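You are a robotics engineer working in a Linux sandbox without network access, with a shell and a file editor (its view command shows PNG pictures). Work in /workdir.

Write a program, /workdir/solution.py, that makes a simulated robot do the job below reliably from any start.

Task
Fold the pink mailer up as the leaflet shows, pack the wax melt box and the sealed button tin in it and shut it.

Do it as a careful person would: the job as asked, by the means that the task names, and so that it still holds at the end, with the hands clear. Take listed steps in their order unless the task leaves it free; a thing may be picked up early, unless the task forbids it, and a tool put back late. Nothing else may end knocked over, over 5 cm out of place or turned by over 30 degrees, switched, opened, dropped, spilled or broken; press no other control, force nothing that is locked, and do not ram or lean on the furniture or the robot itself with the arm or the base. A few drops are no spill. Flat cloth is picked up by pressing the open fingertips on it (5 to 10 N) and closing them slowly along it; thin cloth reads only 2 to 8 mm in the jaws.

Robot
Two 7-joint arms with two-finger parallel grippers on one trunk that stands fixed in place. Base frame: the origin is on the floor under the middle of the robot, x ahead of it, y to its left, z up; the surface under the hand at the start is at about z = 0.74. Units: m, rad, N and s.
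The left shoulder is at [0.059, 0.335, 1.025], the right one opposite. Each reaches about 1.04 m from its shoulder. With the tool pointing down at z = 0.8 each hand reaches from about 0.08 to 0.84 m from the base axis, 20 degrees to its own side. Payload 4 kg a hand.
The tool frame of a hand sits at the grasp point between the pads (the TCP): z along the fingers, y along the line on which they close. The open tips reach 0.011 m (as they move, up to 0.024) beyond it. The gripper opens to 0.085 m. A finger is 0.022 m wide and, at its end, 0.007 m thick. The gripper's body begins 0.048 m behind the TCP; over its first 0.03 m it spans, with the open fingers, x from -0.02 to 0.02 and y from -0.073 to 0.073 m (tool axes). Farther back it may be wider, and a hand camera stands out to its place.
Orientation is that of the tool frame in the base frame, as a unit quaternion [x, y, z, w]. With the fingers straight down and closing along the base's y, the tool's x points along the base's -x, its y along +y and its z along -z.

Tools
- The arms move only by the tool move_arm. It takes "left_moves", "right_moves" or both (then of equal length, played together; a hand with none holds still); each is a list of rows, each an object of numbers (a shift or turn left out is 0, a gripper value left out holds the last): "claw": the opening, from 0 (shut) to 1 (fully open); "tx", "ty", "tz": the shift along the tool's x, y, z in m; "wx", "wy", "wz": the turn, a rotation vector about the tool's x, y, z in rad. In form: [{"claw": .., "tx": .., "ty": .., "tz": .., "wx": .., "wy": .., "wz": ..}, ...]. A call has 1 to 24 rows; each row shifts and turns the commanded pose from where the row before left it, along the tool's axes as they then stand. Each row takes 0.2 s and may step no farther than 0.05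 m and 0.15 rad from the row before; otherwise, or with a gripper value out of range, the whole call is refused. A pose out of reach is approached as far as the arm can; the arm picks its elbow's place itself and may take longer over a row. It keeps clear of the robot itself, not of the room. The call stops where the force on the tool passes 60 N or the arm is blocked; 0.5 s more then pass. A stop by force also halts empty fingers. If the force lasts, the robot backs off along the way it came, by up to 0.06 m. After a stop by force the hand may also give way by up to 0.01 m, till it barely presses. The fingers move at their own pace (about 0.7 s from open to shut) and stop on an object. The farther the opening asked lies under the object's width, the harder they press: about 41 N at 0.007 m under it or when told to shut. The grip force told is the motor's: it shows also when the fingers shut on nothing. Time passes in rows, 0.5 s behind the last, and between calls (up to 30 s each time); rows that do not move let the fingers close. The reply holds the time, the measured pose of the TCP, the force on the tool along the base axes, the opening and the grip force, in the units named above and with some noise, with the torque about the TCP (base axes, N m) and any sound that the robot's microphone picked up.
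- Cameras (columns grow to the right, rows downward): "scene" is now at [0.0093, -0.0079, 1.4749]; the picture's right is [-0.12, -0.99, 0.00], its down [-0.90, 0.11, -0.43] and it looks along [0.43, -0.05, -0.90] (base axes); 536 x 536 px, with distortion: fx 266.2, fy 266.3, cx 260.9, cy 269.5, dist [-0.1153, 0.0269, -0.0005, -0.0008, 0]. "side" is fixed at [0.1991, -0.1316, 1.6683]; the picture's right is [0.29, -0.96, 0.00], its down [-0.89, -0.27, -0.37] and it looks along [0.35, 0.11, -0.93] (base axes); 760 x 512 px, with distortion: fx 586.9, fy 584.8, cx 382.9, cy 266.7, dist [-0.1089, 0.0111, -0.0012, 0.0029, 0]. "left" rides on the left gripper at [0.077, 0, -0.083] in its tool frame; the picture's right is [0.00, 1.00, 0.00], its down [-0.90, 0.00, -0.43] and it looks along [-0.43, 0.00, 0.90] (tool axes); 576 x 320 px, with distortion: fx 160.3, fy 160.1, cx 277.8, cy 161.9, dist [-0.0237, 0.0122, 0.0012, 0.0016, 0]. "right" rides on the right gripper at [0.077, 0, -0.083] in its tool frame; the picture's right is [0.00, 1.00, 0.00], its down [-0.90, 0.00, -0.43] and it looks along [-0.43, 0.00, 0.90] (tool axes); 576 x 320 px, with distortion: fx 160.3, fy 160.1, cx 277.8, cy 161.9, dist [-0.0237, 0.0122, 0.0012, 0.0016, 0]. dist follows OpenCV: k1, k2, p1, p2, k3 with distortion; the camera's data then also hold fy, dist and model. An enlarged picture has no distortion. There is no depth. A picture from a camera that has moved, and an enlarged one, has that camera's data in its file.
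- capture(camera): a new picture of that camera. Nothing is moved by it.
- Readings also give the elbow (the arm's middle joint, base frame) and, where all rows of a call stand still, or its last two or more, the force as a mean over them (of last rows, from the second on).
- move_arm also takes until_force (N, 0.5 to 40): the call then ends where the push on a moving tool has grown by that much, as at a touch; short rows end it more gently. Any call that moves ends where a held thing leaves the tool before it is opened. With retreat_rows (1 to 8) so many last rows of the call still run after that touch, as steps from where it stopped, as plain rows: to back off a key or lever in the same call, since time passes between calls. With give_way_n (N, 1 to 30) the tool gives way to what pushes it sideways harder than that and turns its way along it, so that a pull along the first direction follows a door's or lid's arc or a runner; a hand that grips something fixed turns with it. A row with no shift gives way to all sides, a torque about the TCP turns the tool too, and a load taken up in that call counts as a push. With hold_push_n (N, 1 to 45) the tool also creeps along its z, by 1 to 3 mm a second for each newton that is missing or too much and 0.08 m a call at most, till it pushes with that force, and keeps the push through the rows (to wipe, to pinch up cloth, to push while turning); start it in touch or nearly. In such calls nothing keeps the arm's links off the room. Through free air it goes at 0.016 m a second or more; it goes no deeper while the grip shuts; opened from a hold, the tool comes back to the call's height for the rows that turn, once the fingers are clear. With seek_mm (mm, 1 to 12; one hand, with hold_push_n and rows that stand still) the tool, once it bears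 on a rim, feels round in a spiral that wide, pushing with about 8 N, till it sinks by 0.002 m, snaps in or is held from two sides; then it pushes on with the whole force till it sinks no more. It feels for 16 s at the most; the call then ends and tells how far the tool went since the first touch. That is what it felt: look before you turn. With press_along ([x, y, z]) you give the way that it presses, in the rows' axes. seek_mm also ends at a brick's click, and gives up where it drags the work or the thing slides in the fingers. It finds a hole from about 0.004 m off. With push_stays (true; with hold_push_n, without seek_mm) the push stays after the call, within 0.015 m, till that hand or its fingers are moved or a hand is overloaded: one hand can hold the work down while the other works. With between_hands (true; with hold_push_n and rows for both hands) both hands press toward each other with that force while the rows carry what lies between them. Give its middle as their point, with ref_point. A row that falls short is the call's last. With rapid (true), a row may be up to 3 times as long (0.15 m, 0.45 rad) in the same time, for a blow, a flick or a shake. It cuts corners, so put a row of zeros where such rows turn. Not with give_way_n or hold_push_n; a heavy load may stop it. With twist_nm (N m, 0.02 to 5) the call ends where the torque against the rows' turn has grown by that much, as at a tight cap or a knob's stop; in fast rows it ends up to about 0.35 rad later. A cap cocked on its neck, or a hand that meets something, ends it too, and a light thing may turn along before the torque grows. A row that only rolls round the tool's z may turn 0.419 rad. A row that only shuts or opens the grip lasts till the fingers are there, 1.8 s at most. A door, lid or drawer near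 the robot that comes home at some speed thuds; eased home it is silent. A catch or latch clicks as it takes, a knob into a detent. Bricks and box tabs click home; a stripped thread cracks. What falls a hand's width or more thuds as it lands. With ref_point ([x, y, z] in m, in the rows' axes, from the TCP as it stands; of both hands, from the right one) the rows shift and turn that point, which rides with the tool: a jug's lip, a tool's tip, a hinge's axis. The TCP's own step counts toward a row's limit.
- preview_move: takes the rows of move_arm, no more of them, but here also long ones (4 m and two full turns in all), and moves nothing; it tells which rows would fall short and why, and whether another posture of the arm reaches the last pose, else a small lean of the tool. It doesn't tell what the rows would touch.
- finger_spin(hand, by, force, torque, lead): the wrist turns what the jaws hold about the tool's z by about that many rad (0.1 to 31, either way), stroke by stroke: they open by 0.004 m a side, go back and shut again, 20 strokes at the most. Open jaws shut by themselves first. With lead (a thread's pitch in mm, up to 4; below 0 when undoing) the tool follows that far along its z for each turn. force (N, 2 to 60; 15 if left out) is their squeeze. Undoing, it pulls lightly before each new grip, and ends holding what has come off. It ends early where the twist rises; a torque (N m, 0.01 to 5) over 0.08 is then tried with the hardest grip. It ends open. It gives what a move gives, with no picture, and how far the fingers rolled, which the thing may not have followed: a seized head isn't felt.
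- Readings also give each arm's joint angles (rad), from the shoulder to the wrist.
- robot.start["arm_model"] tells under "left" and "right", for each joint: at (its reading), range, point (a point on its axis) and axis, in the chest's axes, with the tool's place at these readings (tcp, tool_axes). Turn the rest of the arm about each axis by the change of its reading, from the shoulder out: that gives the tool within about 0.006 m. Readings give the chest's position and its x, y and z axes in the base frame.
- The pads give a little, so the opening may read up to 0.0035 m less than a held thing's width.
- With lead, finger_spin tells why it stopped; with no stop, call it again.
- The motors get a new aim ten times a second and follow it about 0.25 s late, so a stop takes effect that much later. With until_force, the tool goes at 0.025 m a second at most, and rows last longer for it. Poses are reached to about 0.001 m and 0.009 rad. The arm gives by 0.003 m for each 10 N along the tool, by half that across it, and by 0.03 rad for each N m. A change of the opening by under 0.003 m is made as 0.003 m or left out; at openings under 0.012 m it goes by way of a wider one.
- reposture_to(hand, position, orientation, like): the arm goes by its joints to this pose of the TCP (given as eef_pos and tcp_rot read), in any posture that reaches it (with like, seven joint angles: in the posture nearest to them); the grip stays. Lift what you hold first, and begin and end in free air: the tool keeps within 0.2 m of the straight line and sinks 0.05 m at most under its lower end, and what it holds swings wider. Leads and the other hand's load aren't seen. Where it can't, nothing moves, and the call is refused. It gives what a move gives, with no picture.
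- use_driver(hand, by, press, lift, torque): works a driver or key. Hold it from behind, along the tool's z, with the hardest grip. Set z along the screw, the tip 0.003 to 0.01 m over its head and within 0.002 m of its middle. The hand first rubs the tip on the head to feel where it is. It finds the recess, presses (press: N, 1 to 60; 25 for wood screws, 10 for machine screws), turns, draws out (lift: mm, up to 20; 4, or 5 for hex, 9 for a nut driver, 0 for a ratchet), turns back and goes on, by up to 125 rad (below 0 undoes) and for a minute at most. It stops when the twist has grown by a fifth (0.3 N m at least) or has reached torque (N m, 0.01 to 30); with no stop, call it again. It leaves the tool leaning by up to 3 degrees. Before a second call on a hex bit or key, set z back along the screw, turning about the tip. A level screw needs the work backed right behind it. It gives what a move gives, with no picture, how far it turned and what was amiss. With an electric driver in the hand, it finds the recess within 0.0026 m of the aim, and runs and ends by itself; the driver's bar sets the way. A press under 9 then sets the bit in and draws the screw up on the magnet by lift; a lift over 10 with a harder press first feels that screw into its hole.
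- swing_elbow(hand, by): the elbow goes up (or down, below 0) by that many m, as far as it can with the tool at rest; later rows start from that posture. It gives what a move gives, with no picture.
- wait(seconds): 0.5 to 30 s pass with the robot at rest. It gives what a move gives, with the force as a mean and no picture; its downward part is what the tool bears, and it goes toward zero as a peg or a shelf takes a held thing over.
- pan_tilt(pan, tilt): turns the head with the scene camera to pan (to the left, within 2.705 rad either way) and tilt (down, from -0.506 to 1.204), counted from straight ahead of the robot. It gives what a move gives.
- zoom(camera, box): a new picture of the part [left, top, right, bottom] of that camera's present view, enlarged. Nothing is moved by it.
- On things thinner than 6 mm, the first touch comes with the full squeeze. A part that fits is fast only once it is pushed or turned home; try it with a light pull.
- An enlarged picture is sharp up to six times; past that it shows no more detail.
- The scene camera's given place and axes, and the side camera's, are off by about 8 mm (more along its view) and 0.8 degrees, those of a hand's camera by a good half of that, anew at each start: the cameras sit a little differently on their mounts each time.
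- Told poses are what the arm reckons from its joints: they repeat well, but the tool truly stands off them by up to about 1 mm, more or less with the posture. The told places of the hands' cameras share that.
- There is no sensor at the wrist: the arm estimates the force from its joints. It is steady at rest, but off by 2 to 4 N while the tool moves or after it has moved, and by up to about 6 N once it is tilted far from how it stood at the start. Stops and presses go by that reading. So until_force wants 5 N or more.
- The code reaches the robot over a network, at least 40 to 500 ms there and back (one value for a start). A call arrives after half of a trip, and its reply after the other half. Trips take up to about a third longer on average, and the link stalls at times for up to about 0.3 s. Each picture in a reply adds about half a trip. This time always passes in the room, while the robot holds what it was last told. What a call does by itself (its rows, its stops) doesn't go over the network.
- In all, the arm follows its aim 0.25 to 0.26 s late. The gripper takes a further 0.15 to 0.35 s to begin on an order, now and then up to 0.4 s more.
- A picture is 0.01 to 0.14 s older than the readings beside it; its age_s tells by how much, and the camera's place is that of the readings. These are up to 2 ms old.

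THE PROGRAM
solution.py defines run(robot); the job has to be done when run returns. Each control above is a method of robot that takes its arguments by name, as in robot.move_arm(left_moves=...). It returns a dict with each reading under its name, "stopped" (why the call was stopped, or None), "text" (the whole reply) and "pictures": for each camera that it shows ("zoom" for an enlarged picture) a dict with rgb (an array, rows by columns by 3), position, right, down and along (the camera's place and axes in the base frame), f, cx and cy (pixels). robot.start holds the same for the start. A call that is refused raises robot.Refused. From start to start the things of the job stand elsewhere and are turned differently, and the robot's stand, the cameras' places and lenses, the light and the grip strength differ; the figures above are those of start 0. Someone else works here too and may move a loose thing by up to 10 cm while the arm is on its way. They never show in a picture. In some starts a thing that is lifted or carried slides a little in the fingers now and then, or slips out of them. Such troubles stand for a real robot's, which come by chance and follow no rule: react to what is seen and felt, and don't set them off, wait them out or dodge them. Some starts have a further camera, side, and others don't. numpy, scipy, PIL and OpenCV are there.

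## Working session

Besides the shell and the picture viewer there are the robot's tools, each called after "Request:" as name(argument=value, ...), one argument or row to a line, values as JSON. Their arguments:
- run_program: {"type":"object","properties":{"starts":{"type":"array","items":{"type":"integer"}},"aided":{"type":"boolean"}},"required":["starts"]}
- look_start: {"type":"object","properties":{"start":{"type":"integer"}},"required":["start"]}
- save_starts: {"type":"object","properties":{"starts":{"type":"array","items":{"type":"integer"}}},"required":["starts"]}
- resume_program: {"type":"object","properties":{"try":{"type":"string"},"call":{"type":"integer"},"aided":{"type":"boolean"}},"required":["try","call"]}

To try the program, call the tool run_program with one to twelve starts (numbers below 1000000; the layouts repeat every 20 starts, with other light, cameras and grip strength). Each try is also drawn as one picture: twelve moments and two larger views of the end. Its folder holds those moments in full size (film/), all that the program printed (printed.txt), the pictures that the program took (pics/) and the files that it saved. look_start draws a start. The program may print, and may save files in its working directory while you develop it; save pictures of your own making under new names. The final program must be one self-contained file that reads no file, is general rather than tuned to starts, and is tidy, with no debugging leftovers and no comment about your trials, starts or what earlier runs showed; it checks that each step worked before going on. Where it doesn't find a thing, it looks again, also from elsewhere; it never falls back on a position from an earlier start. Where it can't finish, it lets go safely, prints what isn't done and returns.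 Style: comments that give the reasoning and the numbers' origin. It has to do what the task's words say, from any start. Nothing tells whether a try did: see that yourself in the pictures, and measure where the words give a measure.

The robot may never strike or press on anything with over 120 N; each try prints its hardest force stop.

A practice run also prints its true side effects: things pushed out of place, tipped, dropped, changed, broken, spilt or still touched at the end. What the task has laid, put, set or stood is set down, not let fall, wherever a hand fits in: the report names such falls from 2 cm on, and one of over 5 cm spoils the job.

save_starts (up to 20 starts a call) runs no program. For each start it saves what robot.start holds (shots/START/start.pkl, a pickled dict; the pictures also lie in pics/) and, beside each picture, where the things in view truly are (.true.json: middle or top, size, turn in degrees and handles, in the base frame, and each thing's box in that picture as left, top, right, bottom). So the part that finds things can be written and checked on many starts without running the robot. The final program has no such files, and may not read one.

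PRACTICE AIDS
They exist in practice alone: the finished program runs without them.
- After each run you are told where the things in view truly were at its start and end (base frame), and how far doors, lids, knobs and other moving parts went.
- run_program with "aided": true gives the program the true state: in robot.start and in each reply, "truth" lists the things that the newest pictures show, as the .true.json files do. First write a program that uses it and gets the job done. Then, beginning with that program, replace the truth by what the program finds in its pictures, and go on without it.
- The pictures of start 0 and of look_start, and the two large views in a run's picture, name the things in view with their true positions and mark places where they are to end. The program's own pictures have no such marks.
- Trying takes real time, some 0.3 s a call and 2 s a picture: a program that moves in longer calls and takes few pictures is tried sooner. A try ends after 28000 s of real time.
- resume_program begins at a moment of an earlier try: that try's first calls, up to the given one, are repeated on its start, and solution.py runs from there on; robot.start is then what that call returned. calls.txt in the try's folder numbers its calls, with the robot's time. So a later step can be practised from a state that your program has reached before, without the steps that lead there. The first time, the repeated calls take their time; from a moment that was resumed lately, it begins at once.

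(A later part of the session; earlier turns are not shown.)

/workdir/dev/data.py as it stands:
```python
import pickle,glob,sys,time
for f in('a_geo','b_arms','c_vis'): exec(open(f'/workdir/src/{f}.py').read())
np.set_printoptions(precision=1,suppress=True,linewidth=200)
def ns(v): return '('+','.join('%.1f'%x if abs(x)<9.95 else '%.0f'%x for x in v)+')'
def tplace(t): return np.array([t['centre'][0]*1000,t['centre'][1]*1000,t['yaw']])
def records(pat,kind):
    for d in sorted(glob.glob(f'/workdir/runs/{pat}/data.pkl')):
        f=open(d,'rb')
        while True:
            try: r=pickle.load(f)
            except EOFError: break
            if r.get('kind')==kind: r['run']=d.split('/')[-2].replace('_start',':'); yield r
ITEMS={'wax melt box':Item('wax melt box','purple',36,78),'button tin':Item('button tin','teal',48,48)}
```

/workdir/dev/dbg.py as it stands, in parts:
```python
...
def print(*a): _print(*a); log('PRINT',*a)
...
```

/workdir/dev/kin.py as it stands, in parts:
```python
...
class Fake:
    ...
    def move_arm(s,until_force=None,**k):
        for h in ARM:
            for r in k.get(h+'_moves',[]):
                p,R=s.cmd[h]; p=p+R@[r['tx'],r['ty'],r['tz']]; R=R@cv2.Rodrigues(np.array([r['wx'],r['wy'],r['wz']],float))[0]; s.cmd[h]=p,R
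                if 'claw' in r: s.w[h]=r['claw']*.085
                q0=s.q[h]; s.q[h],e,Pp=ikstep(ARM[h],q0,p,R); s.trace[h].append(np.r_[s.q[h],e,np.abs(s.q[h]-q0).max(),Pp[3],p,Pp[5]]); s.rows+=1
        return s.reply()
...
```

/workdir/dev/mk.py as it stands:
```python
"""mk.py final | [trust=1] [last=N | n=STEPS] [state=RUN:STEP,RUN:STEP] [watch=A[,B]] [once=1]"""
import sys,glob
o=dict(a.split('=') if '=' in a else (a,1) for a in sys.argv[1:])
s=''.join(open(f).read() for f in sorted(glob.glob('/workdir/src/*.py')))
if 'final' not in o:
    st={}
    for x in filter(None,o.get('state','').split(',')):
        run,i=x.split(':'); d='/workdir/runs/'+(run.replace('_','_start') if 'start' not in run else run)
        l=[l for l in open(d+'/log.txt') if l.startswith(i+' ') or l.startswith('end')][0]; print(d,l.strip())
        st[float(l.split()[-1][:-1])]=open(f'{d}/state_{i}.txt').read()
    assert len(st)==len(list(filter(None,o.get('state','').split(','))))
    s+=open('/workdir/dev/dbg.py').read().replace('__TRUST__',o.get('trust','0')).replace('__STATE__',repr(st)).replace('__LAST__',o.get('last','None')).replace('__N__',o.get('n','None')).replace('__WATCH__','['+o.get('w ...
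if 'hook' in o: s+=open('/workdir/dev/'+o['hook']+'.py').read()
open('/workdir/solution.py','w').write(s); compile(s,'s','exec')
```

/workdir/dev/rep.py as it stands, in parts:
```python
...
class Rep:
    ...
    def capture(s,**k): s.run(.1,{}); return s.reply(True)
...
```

View /workdir/dev/v.png

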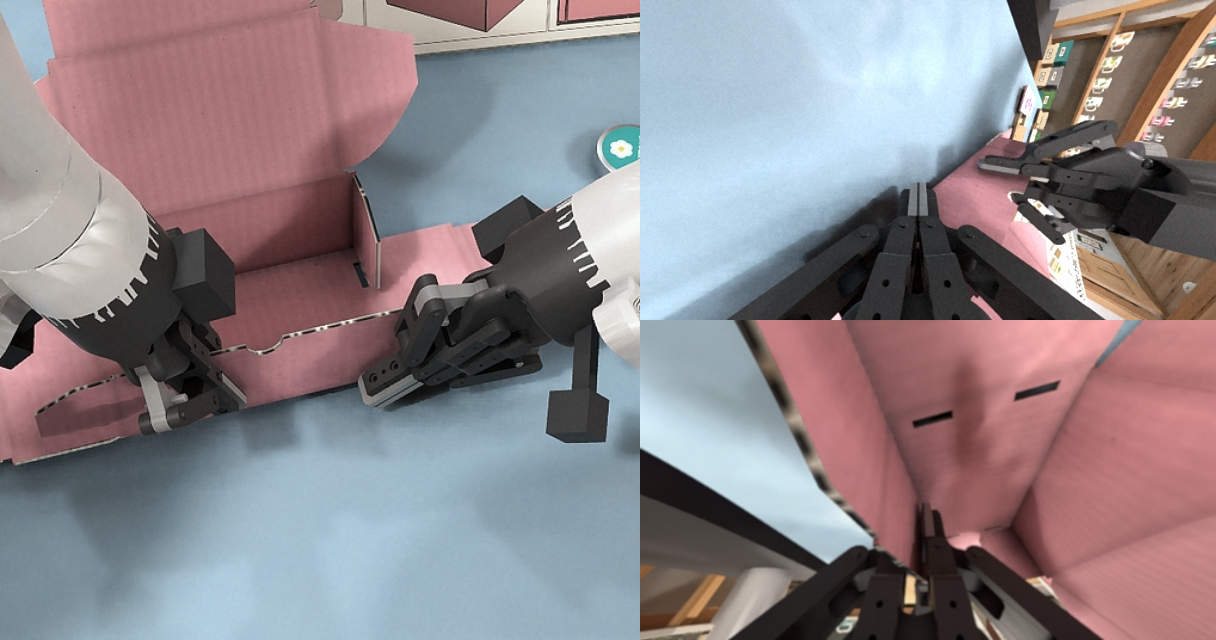

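```bash
cd /workdir; cat > solution.py <<'E'
import numpy as np
from scipy.spatial.transform import Rotation as Ro
def run(robot):
    r=robot.start
    def show(r,pic=False):
        T={}
        for c in(robot.zoom(camera='scene',box=[250,220,330,300]),)+((robot.capture(camera='right'),) if pic else ()): T.update({t['name'][12:]:t for t in c['truth'] if 'mailer' in t['name']})
        print(r['right_eef_pos'],r['right_ft_force'],r['left_ft_force'],r['left_opening'],T.get('',{}).get('centre'),T.get('',{}).get('yaw'),T.get('',{}).get('tilt'),[(k,T[k]['now'],T[k]['centre'][2]) for k in('front wall','right front ear','right outer wall','right wall top') if k in T])
    show(r,True)
    R=Ro.from_quat(r['right_tcp_rot']).as_matrix()
    for d in(.011,.003,.003,.003,.004):
        t=R.T@[d,0,0]
        r=robot.move_arm(right_moves=[dict(tx=t[0],ty=t[1],tz=t[2])]); show(r,True)
E
```

```text
(no output)
```

Request:
resume_program(
  try="065_start2032",
  call=100,
  aided=true,
)

```text
start 2032: the program ran to its end; ended at 225 s after 17 calls; force stops 0; side effects: order box front is still touched; order box right front ear is still touched; order box right side is still touched; picture: runs/067_start2032/film.png
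truly, at the start (base frame, m): pink mailer middle [0.364, -0.053, 0.741], turned -56.0 degrees; wax melt box middle [0.627, 0.231, 0.748], turned 97.0 degrees; pink mailer inside top [0.367, -0.051, 0.743], turned -56.0 degrees; sealed button tin middle [0.611, -0.244, 0.748], turned -10.0 degrees; pink mailer right inner wall middle [0.473, -0.217, 0.741], turned to 0.0 degrees (shut 90.0, open 0.0); pink mailer right wall top middle [0.454, -0.188, 0.741], turned to 0.0 degrees (shut 90.0, open 0.0); pink mailer left lid wing middle [0.445, 0.128, 0.741], turned to 0.0 degrees (shut 90.0, open 0.0); pink mailer right outer wall middle [0.434, -0.158, 0.741], turned to -0.0 degrees (shut 90.0, open 0.0); pink mailer right front ear middle [0.357, -0.194, 0.741], turned to -0.0 degrees (shut 90.0, open 0.0); pink mailer left back ear middle [0.371, 0.087, 0.741], turned to 0.0 degrees (shut 90.0, open 0.0); pink mailer lid middle [0.504, 0.04, 0.741], turned to -0.0 degrees (shut 90.0, open 0.0); pink mailer back wall middle [0.435, -0.006, 0.741], turned to -0.0 degrees (shut 90.0, open 0.0); pink mailer tuck flap middle [0.57, 0.084, 0.741], turned to -0.0 degrees (shut 90.0, open 0.0); pink mailer right back ear middle [0.496, -0.101, 0.741], turned to 0.0 degrees (shut 90.0, open 0.0); pink mailer left outer wall middle [0.294, 0.052, 0.741], turned to -0.0 degrees (shut 90.0, open 0.0); pink mailer left wall top middle [0.274, 0.081, 0.741], turned to 0.0 degrees (shut 90.0, open 0.0)
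truly, at the end (base frame, m): pink mailer middle [0.459, 0.005, 0.748], turned -86.0 degrees; wax melt box middle [0.627, 0.231, 0.748], turned 97.0 degrees; pink mailer inside top [0.463, 0.006, 0.749], turned -86.0 degrees; sealed button tin middle [0.611, -0.244, 0.748], turned -10.0 degrees; pink mailer front wall middle [0.407, 0.002, 0.786], turned to 83.2 degrees (shut 90.0, open 0.0); pink mailer right front ear middle [0.415, -0.111, 0.784], turned to 1.3 degrees (shut 90.0, open 0.0); pink mailer right wall top middle [0.469, -0.156, 0.747], turned to -0.0 degrees (shut 90.0, open 0.0); pink mailer right outer wall middle [0.467, -0.12, 0.747], turned to 0.1 degrees (shut 90.0, open 0.0); pink mailer left front ear middle [0.399, 0.115, 0.785], turned to -0.9 degrees (shut 90.0, open 0.0); pink mailer right inner wall middle [0.472, -0.191, 0.747], turned to 0.0 degrees (shut 90.0, open 0.0); pink mailer right back ear middle [0.501, -0.082, 0.777], turned to 89.6 degrees (shut 90.0, open 0.0); pink mailer left outer wall middle [0.451, 0.131, 0.748], turned to 0.1 degrees (shut 90.0, open 0.0); pink mailer back wall middle [0.518, 0.009, 0.774], turned to 83.9 degrees (shut 90.0, open 0.0); pink mailer left wall top middle [0.449, 0.167, 0.748], turned to 1.1 degrees (shut 90.0, open 0.0); pink mailer left back ear middle [0.523, 0.119, 0.77], turned to -33.9 degrees (shut 90.0, open 0.0); pink mailer lid middle [0.558, 0.012, 0.844], turned to -28.2 degrees (shut 90.0, open 0.0)
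truly, parts that move: pink mailer right inner wall turns from 90 (shut) to 0 (open) degrees: 0 at the start, 0 to 0 on the way, 0 at the end; pink mailer right wall top turns from 90 (shut) to 0 (open) degrees: 0 at the start, 0 to 0 on the way, -0 at the end; pink mailer left lid wing turns from 90 (shut) to 0 (open) degrees: 0 at the start, 0 to 1.4 on the way, 1.3 at the end; pink mailer right outer wall turns from 90 (shut) to 0 (open) degrees: -0 at the start, -0 to 0.2 on the way, 0.1 at the end; pink mailer right front ear turns from 90 (shut) to 0 (open) degrees: -0 at the start, -5.3 to 1.3 on the way, 1.3 at the end; pink mailer left back ear turns from 90 (shut) to 0 (open) degrees: 0 at the start, -38.2 to 1.4 on the way, -33.9 at the end; pink mailer lid turns from 90 (shut) to 0 (open) degrees: -0 at the start, -58.2 to -0 on the way, -28.2 at the end; pink mailer back wall turns from 90 (shut) to 0 (open) degrees: -0 at the start, -0.5 to 159.6 on the way, 83.9 at the end
[0.3813, -0.1451, 0.7704] [4.4, -1.3, -1.5] [-0.3, -0.2, 1.2] 0.0027 [0.455, 0.001, 0.748] -90.0 6 [('front wall', 83.4, 0.785), ('right front ear', -0.8, 0.784), ('right outer wall', 0.1, 0.748), ('right wall top', -0.0, 0.748)]
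[0.3917, -0.1456, 0.7702] [2.9, -1.6, -2.2] [2.2, 1.7, 2.7] 0.0027 [0.455, 0.002, 0.748] -90.0 6 [('front wall', 83.3, 0.786), ('right front ear', 0.4, 0.784), ('right outer wall', 0.1, 0.747), ('right wall top', -0.0, 0.747)]
[0.3945, -0.1457, 0.7707] [1.5, -1.9, -1.8] [3.1, 1.4, 1.6] 0.0031 [0.456, 0.003, 0.747] -89.0 6 [('front wall', 83.3, 0.785), ('right front ear', 0.8, 0.784), ('right outer wall', 0.1, 0.747), ('right wall top', -0.0, 0.747)]
[0.3973, -0.1457, 0.7708] [0.2, -1.8, -0.8] [4.4, 0.5, 1.2] 0.0031 [0.457, 0.003, 0.748] -88.0 6 [('front wall', 83.2, 0.786), ('right front ear', 1.0, 0.784), ('right outer wall', 0.1, 0.747), ('right wall top', -0.0, 0.747)]
[0.4002, -0.1456, 0.7706] [-0.9, -1.8, -0.9] [5.1, 0.8, 1.4] 0.0035 [0.458, 0.004, 0.748] -87.0 6 [('front wall', 83.1, 0.786), ('right front ear', 1.1, 0.784), ('right outer wall', 0.1, 0.747), ('right wall top', -0.0, 0.747)]
[0.4033, -0.1451, 0.771] [-0.1, -1.9, -2.0] [5.0, 0.7, 2.0] 0.0039 [0.459, 0.005, 0.748] -86.0 6 [('front wall', 83.2, 0.786), ('right front ear', 1.3, 0.784), ('right outer wall', 0.1, 0.747), ('right wall top', -0.0, 0.747)]
```

```bash
cd /workdir; python3 dev/mk.py final; cmp solution.py dev/final_065.py && echo restored; ls runs/067_start2032/pics/*.png
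```

```text
restored
runs/067_start2032/pics/127_zoom.png
runs/067_start2032/pics/128_right.png
runs/067_start2032/pics/131_zoom.png
runs/067_start2032/pics/132_right.png
runs/067_start2032/pics/134_zoom.png
runs/067_start2032/pics/135_right.png
runs/067_start2032/pics/137_zoom.png
runs/067_start2032/pics/138_right.png
runs/067_start2032/pics/140_zoom.png
runs/067_start2032/pics/141_right.png
runs/067_start2032/pics/143_zoom.png
runs/067_start2032/pics/144_right.png
```

```bash
cd /workdir; cat > /tmp/tilt.py <<'E'
exec(open('/workdir/dev/data.py').read())
import collections
R=collections.defaultdict(list)
for r in records('0[45]*','measure'):
    if r['holder'] and 'pink mailer' in r['fresh']:
        m=r['truth']['pink mailer']; R[r['step']].append((m['tilt'],round(m['centre'][2]*1000-741),r['run']))
for k,v in R.items():
    print(k,len(v),dict(sorted(collections.Counter(x[0] for x in v).items())),sorted(v)[::-1][:4])
E
python3 /tmp/tilt.py
```

```text
fold the back wall 74 {0: 72, 1: 2} [(1, 1, '057:34'), (1, 1, '046:15'), (0, 1, '057:8'), (0, 1, '057:5')]
fold the right ears 72 {0: 71, 1: 1} [(1, 1, '043:6'), (0, 1, '057:8'), (0, 1, '057:5'), (0, 1, '057:37')]
fold the left ears 74 {0: 71, 1: 3} [(1, 1, '048:39'), (1, 1, '047:14'), (1, 1, '043:6'), (0, 1, '057:8')]
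lock the left wall 79 {0: 72, 1: 6, 2: 1} [(2, 2, '049:16'), (1, 2, '057:31'), (1, 2, '049:16'), (1, 2, '046:19')]
lock the right wall 72 {0: 67, 1: 5} [(1, 2, '047:4'), (1, 2, '047:10'), (1, 2, '046:19'), (1, 2, '046:18')]
crease the flap 95 {0: 95} [(0, 1, '057:8'), (0, 1, '057:5'), (0, 1, '057:37'), (0, 1, '057:34')]
fold the right wing 24 {0: 23, 1: 1} [(1, 1, '043:7'), (0, 1, '046:9'), (0, 1, '046:8'), (0, 1, '046:4')]
fold the left wing 34 {0: 33, 1: 1} [(1, 2, '043:7'), (0, 1, '046:9'), (0, 1, '046:8'), (0, 1, '046:4')]
fold the wings 95 {0: 95} [(0, 1, '057:8'), (0, 1, '057:8'), (0, 1, '057:5'), (0, 1, '057:5')]
```

Request:
run_program(
  starts=[3013,4018,5019,6001,7003,8004,9005,10009,11010,12011,13033,14038],
)

```text
start 3013: the program ran to its end; ended at 814 s after 371 calls; force stops 0; side effects: none; picture: runs/068_start3013/film.png
truly, at the start (base frame, m): pink mailer middle [0.371, -0.053, 0.741], turned -114.0 degrees; wax melt box middle [0.56, 0.224, 0.748], turned -100.0 degrees; pink mailer inside top [0.375, -0.055, 0.743], turned -114.0 degrees; sealed button tin middle [0.518, -0.305, 0.748], turned 82.0 degrees; pink mailer left inner wall middle [0.451, 0.127, 0.741], turned to 0.0 degrees (shut 90.0, open 0.0); pink mailer left wall top middle [0.437, 0.095, 0.741], turned to 0.0 degrees (shut 90.0, open 0.0); pink mailer right lid wing middle [0.482, -0.218, 0.741], turned to 0.0 degrees (shut 90.0, open 0.0); brass v letter middle [0.54, -0.527, 0.754], turned -90.0 degrees; pink mailer left outer wall middle [0.423, 0.062, 0.741], turned to -0.0 degrees (shut 90.0, open 0.0); brass diamond ornament middle [0.606, -0.527, 0.754], turned -90.0 degrees; pink mailer left front ear middle [0.341, 0.084, 0.741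], turned to -0.0 degrees (shut 90.0, open 0.0); pink mailer left back ear middle [0.494, 0.016, 0.741], turned to 0.0 degrees (shut 90.0, open 0.0); brass k letter middle [0.54, -0.577, 0.754], turned -90.0 degrees; pink mailer right back ear middle [0.402, -0.19, 0.741], turned to 0.0 degrees (shut 90.0, open 0.0); brass t letter middle [0.672, -0.527, 0.754], turned -90.0 degrees; brass e letter middle [0.606, -0.577, 0.754], turned -90.0 degrees
truly, at the end (base frame, m): pink mailer middle [0.452, 0.001, 0.741], turned -89.0 degrees; wax melt box middle [0.448, 0.042, 0.751], turned -178.0 degrees; pink mailer inside top [0.456, 0.001, 0.743], turned -89.0 degrees; sealed button tin middle [0.45, -0.017, 0.751], turned 101.0 degrees; corrugated card layer middle [0.379, 0.412, 0.754], turned -90.0 degrees; ribbed drying rack middle [0.42, 0.412, 0.746], turned -90.0 degrees; blue daisy blotter middle [0.462, 0.412, 0.754], turned -90.0 degrees; pink viola blotter middle [0.296, 0.412, 0.754], turned -90.0 degrees; corrugated card layer middle [0.545, 0.412, 0.754], turned -90.0 degrees; brass v letter middle [0.54, -0.527, 0.754], turned -90.0 degrees; brass wing nut middle [0.548, 0.548, 0.757], turned -90.0 degrees; pink mailer left wall top middle [0.45, 0.092, 0.806], turned to 92.5 degrees (shut 90.0, open 0.0); brass k letter middle [0.54, -0.577, 0.754], turned -90.0 degrees; pink mailer right wall top middle [0.453, -0.089, 0.806], turned to 92.9 degrees (shut 90.0, open 0.0); flower press base middle [0.442, 0.62, 0.772], turned -90.0 degrees; brass diamond ornament middle [0.606, -0.527, 0.754], turned -90.0 degrees
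truly, parts that move: pink mailer left inner wall turns from 90 (shut) to 0 (open) degrees: 0 at the start, 0 to 99.5 on the way, 86.9 at the end; pink mailer left wall top turns from 90 (shut) to 0 (open) degrees: 0 at the start, 0 to 99.3 on the way, 92.5 at the end; pink mailer right lid wing turns from 90 (shut) to 0 (open) degrees: 0 at the start, -6.1 to 172 on the way, 92 at the end; pink mailer left outer wall turns from 90 (shut) to 0 (open) degrees: -0 at the start, -0.9 to 90.4 on the way, 89.6 at the end; pink mailer left front ear turns from 90 (shut) to 0 (open) degrees: -0 at the start, -5.3 to 167.1 on the way, 89.5 at the end; pink mailer left back ear turns from 90 (shut) to 0 (open) degrees: 0 at the start, -39.6 to 171.1 on the way, 89.5 at the end; pink mailer right back ear turns from 90 (shut) to 0 (open) degrees: 0 at the start, -71.5 to 167.8 on the way, 89.5 at the end; pink mailer right inner wall turns from 90 (shut) to 0 (open) degrees: 0 at the start, 0 to 108.8 on the way, 86.5 at the end
pack the button tin: the button tin has been moved
The mailer is folded, packed and shut.

start 4018: the program ran to its end; ended at 704 s after 321 calls; force stops 0; side effects: none; picture: runs/068_start4018/film.png
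truly, at the start (base frame, m): pink mailer middle [0.457, 0.015, 0.741], turned -83.0 degrees; wax melt box middle [0.66, 0.242, 0.748], turned -19.0 degrees; pink mailer inside top [0.461, 0.015, 0.743], turned -83.0 degrees; sealed button tin middle [0.617, -0.223, 0.748], turned -36.0 degrees; pink mailer left back ear middle [0.525, 0.137, 0.741], turned to 0.0 degrees (shut 90.0, open 0.0); pink mailer left inner wall middle [0.432, 0.21, 0.741], turned to 0.0 degrees (shut 90.0, open 0.0); pink mailer left wall top middle [0.436, 0.175, 0.741], turned to 0.0 degrees (shut 90.0, open 0.0); pink mailer left outer wall middle [0.441, 0.139, 0.741], turned to -0.0 degrees (shut 90.0, open 0.0); pink mailer left lid wing middle [0.61, 0.141, 0.741], turned to 0.0 degrees (shut 90.0, open 0.0); pink mailer left front ear middle [0.36, 0.116, 0.741], turned to -0.0 degrees (shut 90.0, open 0.0); pink mailer right inner wall middle [0.482, -0.181, 0.741], turned to 0.0 degrees (shut 90.0, open 0.0); pink mailer back wall middle [0.541, 0.025, 0.741], turned to -0.0 degrees (shut 90.0, open 0.0); pink mailer right wall top middle [0.477, -0.146, 0.741], turned to 0.0 degrees (shut 90.0, open 0.0); blue daisy blotter middle [0.512, 0.412, 0.754], turned -90.0 degrees; pink mailer right outer wall middle [0.473, -0.11, 0.741], turned to -0.0 degrees (shut 90.0, open 0.0); ribbed drying rack middle [0.471, 0.412, 0.746], turned -90.0 degrees
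truly, at the end (base frame, m): pink mailer middle [0.452, 0.001, 0.741], turned -90.0 degrees; wax melt box middle [0.453, 0.042, 0.751], turned -180.0 degrees; pink mailer inside top [0.456, 0.001, 0.743], turned -90.0 degrees; sealed button tin middle [0.452, -0.019, 0.751], turned -17.0 degrees; pink viola blotter middle [0.346, 0.412, 0.754], turned -90.0 degrees; corrugated card layer middle [0.429, 0.412, 0.754], turned -90.0 degrees; ribbed drying rack middle [0.471, 0.412, 0.746], turned -90.0 degrees; blue daisy blotter middle [0.512, 0.412, 0.754], turned -90.0 degrees; corrugated card layer middle [0.595, 0.412, 0.754], turned -90.0 degrees; pink mailer left wall top middle [0.452, 0.092, 0.806], turned to 92.9 degrees (shut 90.0, open 0.0); brass v letter middle [0.59, -0.527, 0.754], turned -90.0 degrees; pink mailer right wall top middle [0.452, -0.089, 0.806], turned to 92.8 degrees (shut 90.0, open 0.0); flower press base middle [0.492, 0.62, 0.772], turned -90.0 degrees; brass wing nut middle [0.598, 0.548, 0.757], turned -90.0 degrees; pink mailer left front ear middle [0.423, 0.092, 0.773], turned to 89.5 degrees (shut 90.0, open 0.0); pink mailer left outer wall middle [0.452, 0.095, 0.774], turned to 89.6 degrees (shut 90.0, open 0.0)
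truly, parts that move: pink mailer left back ear turns from 90 (shut) to 0 (open) degrees: 0 at the start, -33.2 to 167.5 on the way, 89.5 at the end; pink mailer left inner wall turns from 90 (shut) to 0 (open) degrees: 0 at the start, 0 to 105.2 on the way, 86.4 at the end; pink mailer left wall top turns from 90 (shut) to 0 (open) degrees: 0 at the start, 0 to 99.3 on the way, 92.9 at the end; pink mailer left outer wall turns from 90 (shut) to 0 (open) degrees: -0 at the start, -0 to 90.4 on the way, 89.6 at the end; pink mailer left lid wing turns from 90 (shut) to 0 (open) degrees: 0 at the start, 0 to 172 on the way, 90.6 at the end; pink mailer left front ear turns from 90 (shut) to 0 (open) degrees: -0 at the start, -6.1 to 170.2 on the way, 89.5 at the end; pink mailer right inner wall turns from 90 (shut) to 0 (open) degrees: 0 at the start, 0 to 106 on the way, 86.5 at the end; pink mailer back wall turns from 90 (shut) to 0 (open) degrees: -0 at the start, -0.4 to 157.6 on the way, 91.2 at the end
The mailer is folded, packed and shut.

start 5019: the program ran to its end; ended at 752 s after 338 calls; force stops 0; side effects: none; picture: runs/068_start5019/film.png
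truly, at the start (base frame, m): pink mailer middle [0.409, 0.027, 0.741], turned -87.0 degrees; wax melt box middle [0.651, 0.19, 0.748], turned -160.0 degrees; pink mailer inside top [0.413, 0.027, 0.743], turned -87.0 degrees; sealed button tin middle [0.527, -0.171, 0.748], turned -35.0 degrees; pink mailer left back ear middle [0.486, 0.144, 0.741], turned to 0.0 degrees (shut 90.0, open 0.0); pink mailer left inner wall middle [0.398, 0.224, 0.741], turned to 0.0 degrees (shut 90.0, open 0.0); pink mailer left wall top middle [0.4, 0.189, 0.741], turned to 0.0 degrees (shut 90.0, open 0.0); pink mailer left outer wall middle [0.402, 0.153, 0.741], turned to -0.0 degrees (shut 90.0, open 0.0); pink mailer left lid wing middle [0.571, 0.142, 0.741], turned to 0.0 degrees (shut 90.0, open 0.0); pink mailer right inner wall middle [0.42, -0.17, 0.741], turned to 0.0 degrees (shut 90.0, open 0.0); blue daisy blotter middle [0.512, 0.412, 0.754], turned -90.0 degrees; corrugated card layer middle [0.429, 0.412, 0.754], turned -90.0 degrees; ribbed drying rack middle [0.471, 0.412, 0.746], turned -90.0 degrees; pink mailer right wall top middle [0.418, -0.135, 0.741], turned to 0.0 degrees (shut 90.0, open 0.0); corrugated card layer middle [0.595, 0.412, 0.754], turned -90.0 degrees; pink mailer left front ear middle [0.32, 0.135, 0.741], turned to -0.0 degrees (shut 90.0, open 0.0)
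truly, at the end (base frame, m): pink mailer middle [0.455, 0.0, 0.741], turned -90.0 degrees; wax melt box middle [0.456, 0.041, 0.751], turned -180.0 degrees; pink mailer inside top [0.459, 0.0, 0.743], turned -90.0 degrees; sealed button tin middle [0.456, -0.019, 0.751], turned -33.0 degrees; pink viola blotter middle [0.346, 0.412, 0.754], turned -90.0 degrees; corrugated card layer middle [0.429, 0.412, 0.754], turned -90.0 degrees; ribbed drying rack middle [0.471, 0.412, 0.746], turned -90.0 degrees; blue daisy blotter middle [0.512, 0.412, 0.754], turned -90.0 degrees; corrugated card layer middle [0.595, 0.412, 0.754], turned -90.0 degrees; pink mailer right wall top middle [0.454, -0.09, 0.806], turned to 92.9 degrees (shut 90.0, open 0.0); pink mailer left wall top middle [0.455, 0.09, 0.806], turned to 92.9 degrees (shut 90.0, open 0.0); brass v letter middle [0.59, -0.527, 0.754], turned -90.0 degrees; flower press base middle [0.492, 0.62, 0.772], turned -90.0 degrees; brass wing nut middle [0.598, 0.548, 0.757], turned -90.0 degrees; pink mailer left front ear middle [0.426, 0.09, 0.773], turned to 89.5 degrees (shut 90.0, open 0.0); pink mailer right front ear middle [0.424, -0.09, 0.773], turned to 89.5 degrees (shut 90.0, open 0.0)
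truly, parts that move: pink mailer left back ear turns from 90 (shut) to 0 (open) degrees: 0 at the start, -40.8 to 171.4 on the way, 89.5 at the end; pink mailer left inner wall turns from 90 (shut) to 0 (open) degrees: 0 at the start, 0 to 105 on the way, 86.4 at the end; pink mailer left wall top turns from 90 (shut) to 0 (open) degrees: 0 at the start, 0 to 99.3 on the way, 92.9 at the end; pink mailer left outer wall turns from 90 (shut) to 0 (open) degrees: -0 at the start, -1.5 to 90.4 on the way, 89.6 at the end; pink mailer left lid wing turns from 90 (shut) to 0 (open) degrees: 0 at the start, 0 to 172 on the way, 90.9 at the end; pink mailer right inner wall turns from 90 (shut) to 0 (open) degrees: 0 at the start, 0 to 102.2 on the way, 86.5 at the end; pink mailer right wall top turns from 90 (shut) to 0 (open) degrees: 0 at the start, 0 to 99.3 on the way, 92.9 at the end; pink mailer left front ear turns from 90 (shut) to 0 (open) degrees: -0 at the start, -4.9 to 165.4 on the way, 89.5 at the end
The mailer is folded, packed and shut.

start 6001: the program ran to its end; ended at 363 s after 174 calls; force stops 0; side effects: none; picture: runs/068_start6001/film.png
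truly, at the start (base frame, m): pink mailer middle [0.338, -0.014, 0.741], turned -67.0 degrees; wax melt box middle [0.642, 0.285, 0.748], turned -62.0 degrees; pink mailer inside top [0.342, -0.013, 0.743], turned -67.0 degrees; sealed button tin middle [0.59, -0.238, 0.748], turned -53.0 degrees; pink mailer right inner wall middle [0.414, -0.196, 0.741], turned to 0.0 degrees (shut 90.0, open 0.0); pink mailer left lid wing middle [0.453, 0.148, 0.741], turned to 0.0 degrees (shut 90.0, open 0.0); pink mailer right back ear middle [0.459, -0.087, 0.741], turned to 0.0 degrees (shut 90.0, open 0.0); pink mailer right wall top middle [0.4, -0.164, 0.741], turned to 0.0 degrees (shut 90.0, open 0.0); pink mailer right outer wall middle [0.386, -0.131, 0.741], turned to -0.0 degrees (shut 90.0, open 0.0); pink mailer right lid wing middle [0.534, -0.047, 0.741], turned to 0.0 degrees (shut 90.0, open 0.0); pink mailer left back ear middle [0.372, 0.122, 0.741], turned to 0.0 degrees (shut 90.0, open 0.0); pink mailer tuck flap middle [0.567, 0.081, 0.741], turned to -0.0 degrees (shut 90.0, open 0.0); pink mailer lid middle [0.494, 0.05, 0.741], turned to -0.0 degrees (shut 90.0, open 0.0); pink mailer right front ear middle [0.304, -0.151, 0.741], turned to -0.0 degrees (shut 90.0, open 0.0); pink mailer back wall middle [0.417, 0.018, 0.741], turned to -0.0 degrees (shut 90.0, open 0.0); blue daisy blotter middle [0.462, 0.462, 0.754], turned -90.0 degrees
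truly, at the end (base frame, m): pink mailer middle [0.466, 0.017, 0.741], turned -92.0 degrees; wax melt box middle [0.642, 0.285, 0.748], turned -62.0 degrees; pink mailer inside top [0.47, 0.017, 0.743], turned -92.0 degrees; sealed button tin middle [0.584, -0.148, 0.748], turned -41.0 degrees; corrugated card layer middle [0.379, 0.462, 0.754], turned -90.0 degrees; ribbed drying rack middle [0.421, 0.462, 0.746], turned -90.0 degrees; blue daisy blotter middle [0.462, 0.462, 0.754], turned -90.0 degrees; pink viola blotter middle [0.296, 0.462, 0.754], turned -90.0 degrees; corrugated card layer middle [0.545, 0.462, 0.754], turned -90.0 degrees; brass v letter middle [0.54, -0.477, 0.754], turned -90.0 degrees; pink mailer left inner wall middle [0.472, 0.214, 0.744], turned to 0.9 degrees (shut 90.0, open 0.0); brass k letter middle [0.54, -0.527, 0.754], turned -90.0 degrees; pink mailer left front ear middle [0.409, 0.132, 0.771], turned to 0.3 degrees (shut 90.0, open 0.0); pink mailer right inner wall middle [0.46, -0.18, 0.742], turned to 0.2 degrees (shut 90.0, open 0.0); pink mailer left wall top middle [0.471, 0.179, 0.742], turned to 1.1 degrees (shut 90.0, open 0.0); pink mailer left lid wing middle [0.561, 0.12, 0.846], turned to 1.2 degrees (shut 90.0, open 0.0)
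truly, parts that move: pink mailer right inner wall turns from 90 (shut) to 0 (open) degrees: 0 at the start, -0.2 to 0.2 on the way, 0.2 at the end; pink mailer left lid wing turns from 90 (shut) to 0 (open) degrees: 0 at the start, 0 to 1.4 on the way, 1.2 at the end; pink mailer right back ear turns from 90 (shut) to 0 (open) degrees: 0 at the start, -73.5 to 0.1 on the way, -40.8 at the end; pink mailer right wall top turns from 90 (shut) to 0 (open) degrees: 0 at the start, -0.1 to 0.1 on the way, -0.1 at the end; pink mailer right outer wall turns from 90 (shut) to 0 (open) degrees: -0 at the start, -0 to 0.3 on the way, 0.1 at the end; pink mailer right lid wing turns from 90 (shut) to 0 (open) degrees: 0 at the start, 0 to 5.2 on the way, 0.7 at the end; pink mailer left back ear turns from 90 (shut) to 0 (open) degrees: 0 at the start, -40.9 to 1.4 on the way, -40.5 at the end; pink mailer tuck flap turns from 90 (shut) to 0 (open) degrees: -0 at the start, -0 to -0 on the way, -0 at the end
fold the back wall: the back wall has not stayed up
fold the back wall: the right hand does not hold the lid
fold the back wall: the right hand does not hold the lid
fold the back wall: the right hand does not hold the lid
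Not done: fold the back wall, fold the right ears, fold the left ears, lock the left wall, lock the right wall, pack the wax melt box, pack the button tin, crease the flap, fold the wings, shut the lid

start 7003: the program ran to its end; ended at 697 s after 347 calls; force stops 0; side effects: none; picture: runs/068_start7003/film.png
truly, at the start (base frame, m): pink mailer middle [0.534, -0.122, 0.741], turned -59.0 degrees; wax melt box middle [0.531, 0.214, 0.748], turned -172.0 degrees; pink mailer inside top [0.537, -0.12, 0.743], turned -59.0 degrees; sealed button tin middle [0.631, -0.386, 0.748], turned 19.0 degrees; pink mailer left back ear middle [0.547, 0.018, 0.741], turned to 0.0 degrees (shut 90.0, open 0.0); pink mailer left lid wing middle [0.623, 0.055, 0.741], turned to 0.0 degrees (shut 90.0, open 0.0); pink mailer left inner wall middle [0.432, 0.047, 0.741], turned to 0.0 degrees (shut 90.0, open 0.0); pink mailer left wall top middle [0.45, 0.017, 0.741], turned to 0.0 degrees (shut 90.0, open 0.0); pink mailer left outer wall middle [0.469, -0.014, 0.741], turned to -0.0 degrees (shut 90.0, open 0.0); pink mailer back wall middle [0.607, -0.078, 0.741], turned to -0.0 degrees (shut 90.0, open 0.0); pink mailer right front ear middle [0.52, -0.262, 0.741], turned to -0.0 degrees (shut 90.0, open 0.0); pink mailer lid middle [0.678, -0.035, 0.741], turned to -0.0 degrees (shut 90.0, open 0.0); pink mailer left front ear middle [0.404, -0.068, 0.741], turned to -0.0 degrees (shut 90.0, open 0.0); pink mailer front wall middle [0.461, -0.166, 0.741], turned to 0.0 degrees (shut 90.0, open 0.0); pink mailer tuck flap middle [0.746, 0.006, 0.741], turned to -0.0 degrees (shut 90.0, open 0.0); pink mailer right outer wall middle [0.599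, -0.23, 0.741], turned to -0.0 degrees (shut 90.0, open 0.0)
truly, at the end (base frame, m): pink mailer middle [0.455, 0.0, 0.741], turned -90.0 degrees; wax melt box middle [0.459, 0.042, 0.751], turned 0.0 degrees; pink mailer inside top [0.459, 0.0, 0.743], turned -90.0 degrees; sealed button tin middle [0.455, -0.019, 0.751], turned 54.0 degrees; pink viola blotter middle [0.396, 0.362, 0.754], turned -90.0 degrees; corrugated card layer middle [0.479, 0.362, 0.754], turned -90.0 degrees; ribbed drying rack middle [0.521, 0.362, 0.746], turned -90.0 degrees; blue daisy blotter middle [0.562, 0.362, 0.754], turned -90.0 degrees; pink mailer left wall top middle [0.455, 0.091, 0.806], turned to 92.9 degrees (shut 90.0, open 0.0); pink mailer right wall top middle [0.454, -0.09, 0.806], turned to 92.9 degrees (shut 90.0, open 0.0); flower press base middle [0.542, 0.57, 0.772], turned -90.0 degrees; corrugated card layer middle [0.645, 0.362, 0.754], turned -90.0 degrees; pink mailer left front ear middle [0.425, 0.091, 0.773], turned to 89.5 degrees (shut 90.0, open 0.0); pink mailer right front ear middle [0.424, -0.089, 0.773], turned to 89.5 degrees (shut 90.0, open 0.0); pink mailer left outer wall middle [0.455, 0.094, 0.774], turned to 89.6 degrees (shut 90.0, open 0.0); pink mailer right outer wall middle [0.454, -0.093, 0.774], turned to 89.6 degrees (shut 90.0, open 0.0)
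truly, parts that move: pink mailer left back ear turns from 90 (shut) to 0 (open) degrees: 0 at the start, -37.9 to 166.8 on the way, 89.5 at the end; pink mailer left lid wing turns from 90 (shut) to 0 (open) degrees: 0 at the start, 0 to 172 on the way, 91.5 at the end; pink mailer left inner wall turns from 90 (shut) to 0 (open) degrees: 0 at the start, 0 to 99.2 on the way, 86.4 at the end; pink mailer left wall top turns from 90 (shut) to 0 (open) degrees: 0 at the start, 0 to 99.3 on the way, 92.9 at the end; pink mailer left outer wall turns from 90 (shut) to 0 (open) degrees: -0 at the start, -0.5 to 90.4 on the way, 89.6 at the end; pink mailer back wall turns from 90 (shut) to 0 (open) degrees: -0 at the start, -0.4 to 159.7 on the way, 91.2 at the end; pink mailer right front ear turns from 90 (shut) to 0 (open) degrees: -0 at the start, -6.6 to 165.8 on the way, 89.5 at the end; pink mailer lid turns from 90 (shut) to 0 (open) degrees: -0 at the start, -57.8 to 91.4 on the way, 91.4 at the end
lay the blank out: the fingers did not close on the wax melt box
The mailer is folded, packed and shut.

start 8004: the program ran to its end; ended at 735 s after 329 calls; force stops 0; side effects: none; picture: runs/068_start8004/film.png
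truly, at the start (base frame, m): pink mailer middle [0.476, 0.083, 0.741], turned -75.0 degrees; wax melt box middle [0.698, 0.323, 0.748], turned 172.0 degrees; pink mailer inside top [0.48, 0.084, 0.743], turned -75.0 degrees; sealed button tin middle [0.749, -0.236, 0.748], turned -143.0 degrees; pink mailer left inner wall middle [0.423, 0.273, 0.741], turned to 0.0 degrees (shut 90.0, open 0.0); pink mailer right inner wall middle [0.528, -0.107, 0.741], turned to 0.0 degrees (shut 90.0, open 0.0); pink mailer left wall top middle [0.433, 0.239, 0.741], turned to 0.0 degrees (shut 90.0, open 0.0); pink mailer right wall top middle [0.519, -0.073, 0.741], turned to 0.0 degrees (shut 90.0, open 0.0); pink mailer left outer wall middle [0.442, 0.204, 0.741], turned to -0.0 degrees (shut 90.0, open 0.0); pink mailer left back ear middle [0.526, 0.214, 0.741], turned to 0.0 degrees (shut 90.0, open 0.0); pink mailer right outer wall middle [0.509, -0.039, 0.741], turned to -0.0 degrees (shut 90.0, open 0.0); corrugated card layer middle [0.479, 0.462, 0.754], turned -90.0 degrees; pink viola blotter middle [0.396, 0.462, 0.754], turned -90.0 degrees; pink mailer right front ear middle [0.425, -0.049, 0.741], turned to -0.0 degrees (shut 90.0, open 0.0); ribbed drying rack middle [0.521, 0.462, 0.746], turned -90.0 degrees; pink mailer left front ear middle [0.365, 0.169, 0.741], turned to -0.0 degrees (shut 90.0, open 0.0)
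truly, at the end (base frame, m): pink mailer middle [0.457, -0.001, 0.741], turned -91.0 degrees; wax melt box middle [0.459, 0.035, 0.751], turned -1.0 degrees; pink mailer inside top [0.461, -0.001, 0.743], turned -91.0 degrees; sealed button tin middle [0.458, -0.018, 0.751], turned -121.0 degrees; pink viola blotter middle [0.396, 0.462, 0.754], turned -90.0 degrees; corrugated card layer middle [0.479, 0.462, 0.754], turned -90.0 degrees; ribbed drying rack middle [0.521, 0.462, 0.746], turned -90.0 degrees; blue daisy blotter middle [0.562, 0.462, 0.754], turned -90.0 degrees; pink mailer right wall top middle [0.456, -0.091, 0.806], turned to 92.9 degrees (shut 90.0, open 0.0); pink mailer left wall top middle [0.459, 0.09, 0.806], turned to 91.7 degrees (shut 90.0, open 0.0); brass v letter middle [0.64, -0.477, 0.754], turned -90.0 degrees; corrugated card layer middle [0.645, 0.462, 0.754], turned -90.0 degrees; pink mailer right front ear middle [0.426, -0.09, 0.773], turned to 89.5 degrees (shut 90.0, open 0.0); pink mailer left front ear middle [0.429, 0.09, 0.773], turned to 89.5 degrees (shut 90.0, open 0.0); pink mailer right outer wall middle [0.456, -0.094, 0.774], turned to 89.6 degrees (shut 90.0, open 0.0); pink mailer left outer wall middle [0.459, 0.093, 0.774], turned to 89.6 degrees (shut 90.0, open 0.0)
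truly, parts that move: pink mailer left inner wall turns from 90 (shut) to 0 (open) degrees: 0 at the start, 0 to 108.3 on the way, 87.7 at the end; pink mailer right inner wall turns from 90 (shut) to 0 (open) degrees: 0 at the start, 0 to 109.5 on the way, 86.5 at the end; pink mailer left wall top turns from 90 (shut) to 0 (open) degrees: 0 at the start, 0 to 99.5 on the way, 91.7 at the end; pink mailer right wall top turns from 90 (shut) to 0 (open) degrees: 0 at the start, 0 to 99.3 on the way, 92.9 at the end; pink mailer left outer wall turns from 90 (shut) to 0 (open) degrees: -0 at the start, -0 to 90.4 on the way, 89.6 at the end; pink mailer left back ear turns from 90 (shut) to 0 (open) degrees: 0 at the start, -40.9 to 170.8 on the way, 89.5 at the end; pink mailer right outer wall turns from 90 (shut) to 0 (open) degrees: -0 at the start, -0 to 90.4 on the way, 89.6 at the end; pink mailer right front ear turns from 90 (shut) to 0 (open) degrees: -0 at the start, -7.1 to 164.6 on the way, 89.5 at the end
The mailer is folded, packed and shut.

start 9005: the program ran to its end; ended at 780 s after 344 calls; force stops 0; side effects: none; picture: runs/068_start9005/film.png
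truly, at the start (base frame, m): pink mailer middle [0.453, -0.127, 0.741], turned -40.0 degrees; wax melt box middle [0.512, 0.176, 0.748], turned -124.0 degrees; pink mailer inside top [0.455, -0.124, 0.743], turned -40.0 degrees; sealed button tin middle [0.731, -0.321, 0.748], turned -84.0 degrees; pink mailer left lid wing middle [0.48, 0.07, 0.741], turned to 0.0 degrees (shut 90.0, open 0.0); pink mailer left back ear middle [0.42, 0.009, 0.741], turned to 0.0 degrees (shut 90.0, open 0.0); pink mailer lid middle [0.561, 0.002, 0.741], turned to -0.0 degrees (shut 90.0, open 0.0); pink mailer back wall middle [0.508, -0.062, 0.741], turned to -0.0 degrees (shut 90.0, open 0.0); pink mailer left outer wall middle [0.356, -0.046, 0.741], turned to -0.0 degrees (shut 90.0, open 0.0); pink mailer left wall top middle [0.329, -0.023, 0.741], turned to 0.0 degrees (shut 90.0, open 0.0); pink mailer tuck flap middle [0.613, 0.062, 0.741], turned to -0.0 degrees (shut 90.0, open 0.0); pink mailer left inner wall middle [0.302, 0.0, 0.741], turned to 0.0 degrees (shut 90.0, open 0.0); pink mailer right front ear middle [0.485, -0.264, 0.741], turned to -0.0 degrees (shut 90.0, open 0.0); pink mailer right inner wall middle [0.604, -0.254, 0.741], turned to 0.0 degrees (shut 90.0, open 0.0); pink mailer right wall top middle [0.577, -0.232, 0.741], turned to 0.0 degrees (shut 90.0, open 0.0); pink mailer right lid wing middle [0.642, -0.067, 0.741], turned to 0.0 degrees (shut 90.0, open 0.0)
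truly, at the end (base frame, m): pink mailer middle [0.454, 0.0, 0.741], turned -90.0 degrees; wax melt box middle [0.456, 0.043, 0.751], turned 0.0 degrees; pink mailer inside top [0.458, 0.0, 0.743], turned -90.0 degrees; sealed button tin middle [0.454, -0.021, 0.751], turned -56.0 degrees; corrugated card layer middle [0.379, 0.362, 0.754], turned -90.0 degrees; ribbed drying rack middle [0.42, 0.362, 0.746], turned -90.0 degrees; blue daisy blotter middle [0.462, 0.362, 0.754], turned -90.0 degrees; pink viola blotter middle [0.296, 0.362, 0.754], turned -90.0 degrees; corrugated card layer middle [0.545, 0.362, 0.754], turned -90.0 degrees; brass wing nut middle [0.548, 0.498, 0.757], turned -90.0 degrees; flower press base middle [0.442, 0.57, 0.772], turned -90.0 degrees; steel washer middle [0.548, 0.545, 0.756], turned -90.0 degrees; brass v letter middle [0.54, -0.577, 0.754], turned -90.0 degrees; pink mailer right wall top middle [0.453, -0.09, 0.806], turned to 93.0 degrees (shut 90.0, open 0.0); pink mailer left wall top middle [0.455, 0.09, 0.806], turned to 92.9 degrees (shut 90.0, open 0.0); hardware block middle [0.548, 0.57, 0.747], turned -90.0 degrees
truly, parts that move: pink mailer left lid wing turns from 90 (shut) to 0 (open) degrees: 0 at the start, 0 to 172 on the way, 90.1 at the end; pink mailer left back ear turns from 90 (shut) to 0 (open) degrees: 0 at the start, -35.1 to 169 on the way, 89.5 at the end; pink mailer lid turns from 90 (shut) to 0 (open) degrees: -0 at the start, -56.7 to 91.4 on the way, 91.4 at the end; pink mailer back wall turns from 90 (shut) to 0 (open) degrees: -0 at the start, -0.5 to 158.3 on the way, 91.2 at the end; pink mailer left outer wall turns from 90 (shut) to 0 (open) degrees: -0 at the start, -1.8 to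 90.4 on the way, 89.6 at the end; pink mailer left wall top turns from 90 (shut) to 0 (open) degrees: 0 at the start, 0 to 98.9 on the way, 92.9 at the end; pink mailer tuck flap turns from 90 (shut) to 0 (open) degrees: -0 at the start, -0.2 to 121.5 on the way, 88.2 at the end; pink mailer left inner wall turns from 90 (shut) to 0 (open) degrees: 0 at the start, 0 to 99.7 on the way, 86.4 at the end
The mailer is folded, packed and shut.

start 10009: the program ran to its end; ended at 838 s after 413 calls; force stops 0; side effects: none; picture: runs/068_start10009/film.png
truly, at the start (base frame, m): pink mailer middle [0.468, -0.027, 0.741], turned 39.0 degrees; wax melt box middle [0.608, 0.234, 0.748], turned 159.0 degrees; pink mailer inside top [0.465, -0.024, 0.743], turned 39.0 degrees; sealed button tin middle [0.584, -0.243, 0.748], turned -40.0 degrees; pink mailer left front ear middle [0.433, -0.163, 0.741], turned to -0.0 degrees (shut 90.0, open 0.0); pink mailer front wall middle [0.522, -0.093, 0.741], turned to 0.0 degrees (shut 90.0, open 0.0); pink mailer right lid wing middle [0.443, 0.17, 0.741], turned to 0.0 degrees (shut 90.0, open 0.0); pink mailer left outer wall middle [0.37, -0.107, 0.741], turned to -0.0 degrees (shut 90.0, open 0.0); pink mailer left wall top middle [0.343, -0.13, 0.741], turned to 0.0 degrees (shut 90.0, open 0.0); pink mailer right back ear middle [0.503, 0.109, 0.741], turned to 0.0 degrees (shut 90.0, open 0.0); pink mailer left inner wall middle [0.315, -0.152, 0.741], turned to 0.0 degrees (shut 90.0, open 0.0); pink mailer right front ear middle [0.608, -0.02, 0.741], turned to -0.0 degrees (shut 90.0, open 0.0); pink mailer lid middle [0.361, 0.103, 0.741], turned to -0.0 degrees (shut 90.0, open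 0.0); pink mailer tuck flap middle [0.311, 0.165, 0.741], turned to -0.0 degrees (shut 90.0, open 0.0); pink mailer right inner wall middle [0.621, 0.098, 0.741], turned to 0.0 degrees (shut 90.0, open 0.0); pink mailer right wall top middle [0.593, 0.076, 0.741], turned to 0.0 degrees (shut 90.0, open 0.0)
truly, at the end (base frame, m): pink mailer middle [0.454, 0.002, 0.741], turned -90.0 degrees; wax melt box middle [0.453, 0.043, 0.751], turned 1.0 degrees; pink mailer inside top [0.458, 0.002, 0.743], turned -90.0 degrees; sealed button tin middle [0.452, -0.016, 0.751], turned 57.0 degrees; corrugated card layer middle [0.379, 0.462, 0.754], turned -90.0 degrees; ribbed drying rack middle [0.42, 0.462, 0.746], turned -90.0 degrees; blue daisy blotter middle [0.462, 0.462, 0.754], turned -90.0 degrees; pink viola blotter middle [0.296, 0.462, 0.754], turned -90.0 degrees; corrugated card layer middle [0.545, 0.462, 0.754], turned -90.0 degrees; brass v letter middle [0.54, -0.477, 0.754], turned -90.0 degrees; brass k letter middle [0.54, -0.527, 0.754], turned -90.0 degrees; brass diamond ornament middle [0.606, -0.477, 0.754], turned -90.0 degrees; pink mailer left wall top middle [0.454, 0.092, 0.806], turned to 92.9 degrees (shut 90.0, open 0.0); pink mailer right wall top middle [0.455, -0.088, 0.806], turned to 92.9 degrees (shut 90.0, open 0.0); brass e letter middle [0.606, -0.527, 0.754], turned -90.0 degrees; brass wing nut middle [0.548, 0.598, 0.757], turned -90.0 degrees
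truly, parts that move: pink mailer left front ear turns from 90 (shut) to 0 (open) degrees: -0 at the start, -5 to 167.3 on the way, 89.5 at the end; pink mailer front wall turns from 90 (shut) to 0 (open) degrees: 0 at the start, 0 to 137.3 on the way, 89.2 at the end; pink mailer right lid wing turns from 90 (shut) to 0 (open) degrees: 0 at the start, -5.3 to 172 on the way, 91.1 at the end; pink mailer left outer wall turns from 90 (shut) to 0 (open) degrees: -0 at the start, -1.7 to 90.4 on the way, 89.6 at the end; pink mailer left wall top turns from 90 (shut) to 0 (open) degrees: 0 at the start, 0 to 99.3 on the way, 92.9 at the end; pink mailer right back ear turns from 90 (shut) to 0 (open) degrees: 0 at the start, -75.3 to 170.2 on the way, 89.5 at the end; pink mailer left inner wall turns from 90 (shut) to 0 (open) degrees: 0 at the start, 0 to 100 on the way, 86.5 at the end; pink mailer right front ear turns from 90 (shut) to 0 (open) degrees: -0 at the start, -5 to 168.5 on the way, 89.5 at the end
pack the wax melt box: it slipped out of the fingers
The mailer is folded, packed and shut.

start 11010: the program ran to its end; ended at 789 s after 329 calls; force stops 0; side effects: none; picture: runs/068_start11010/film.png
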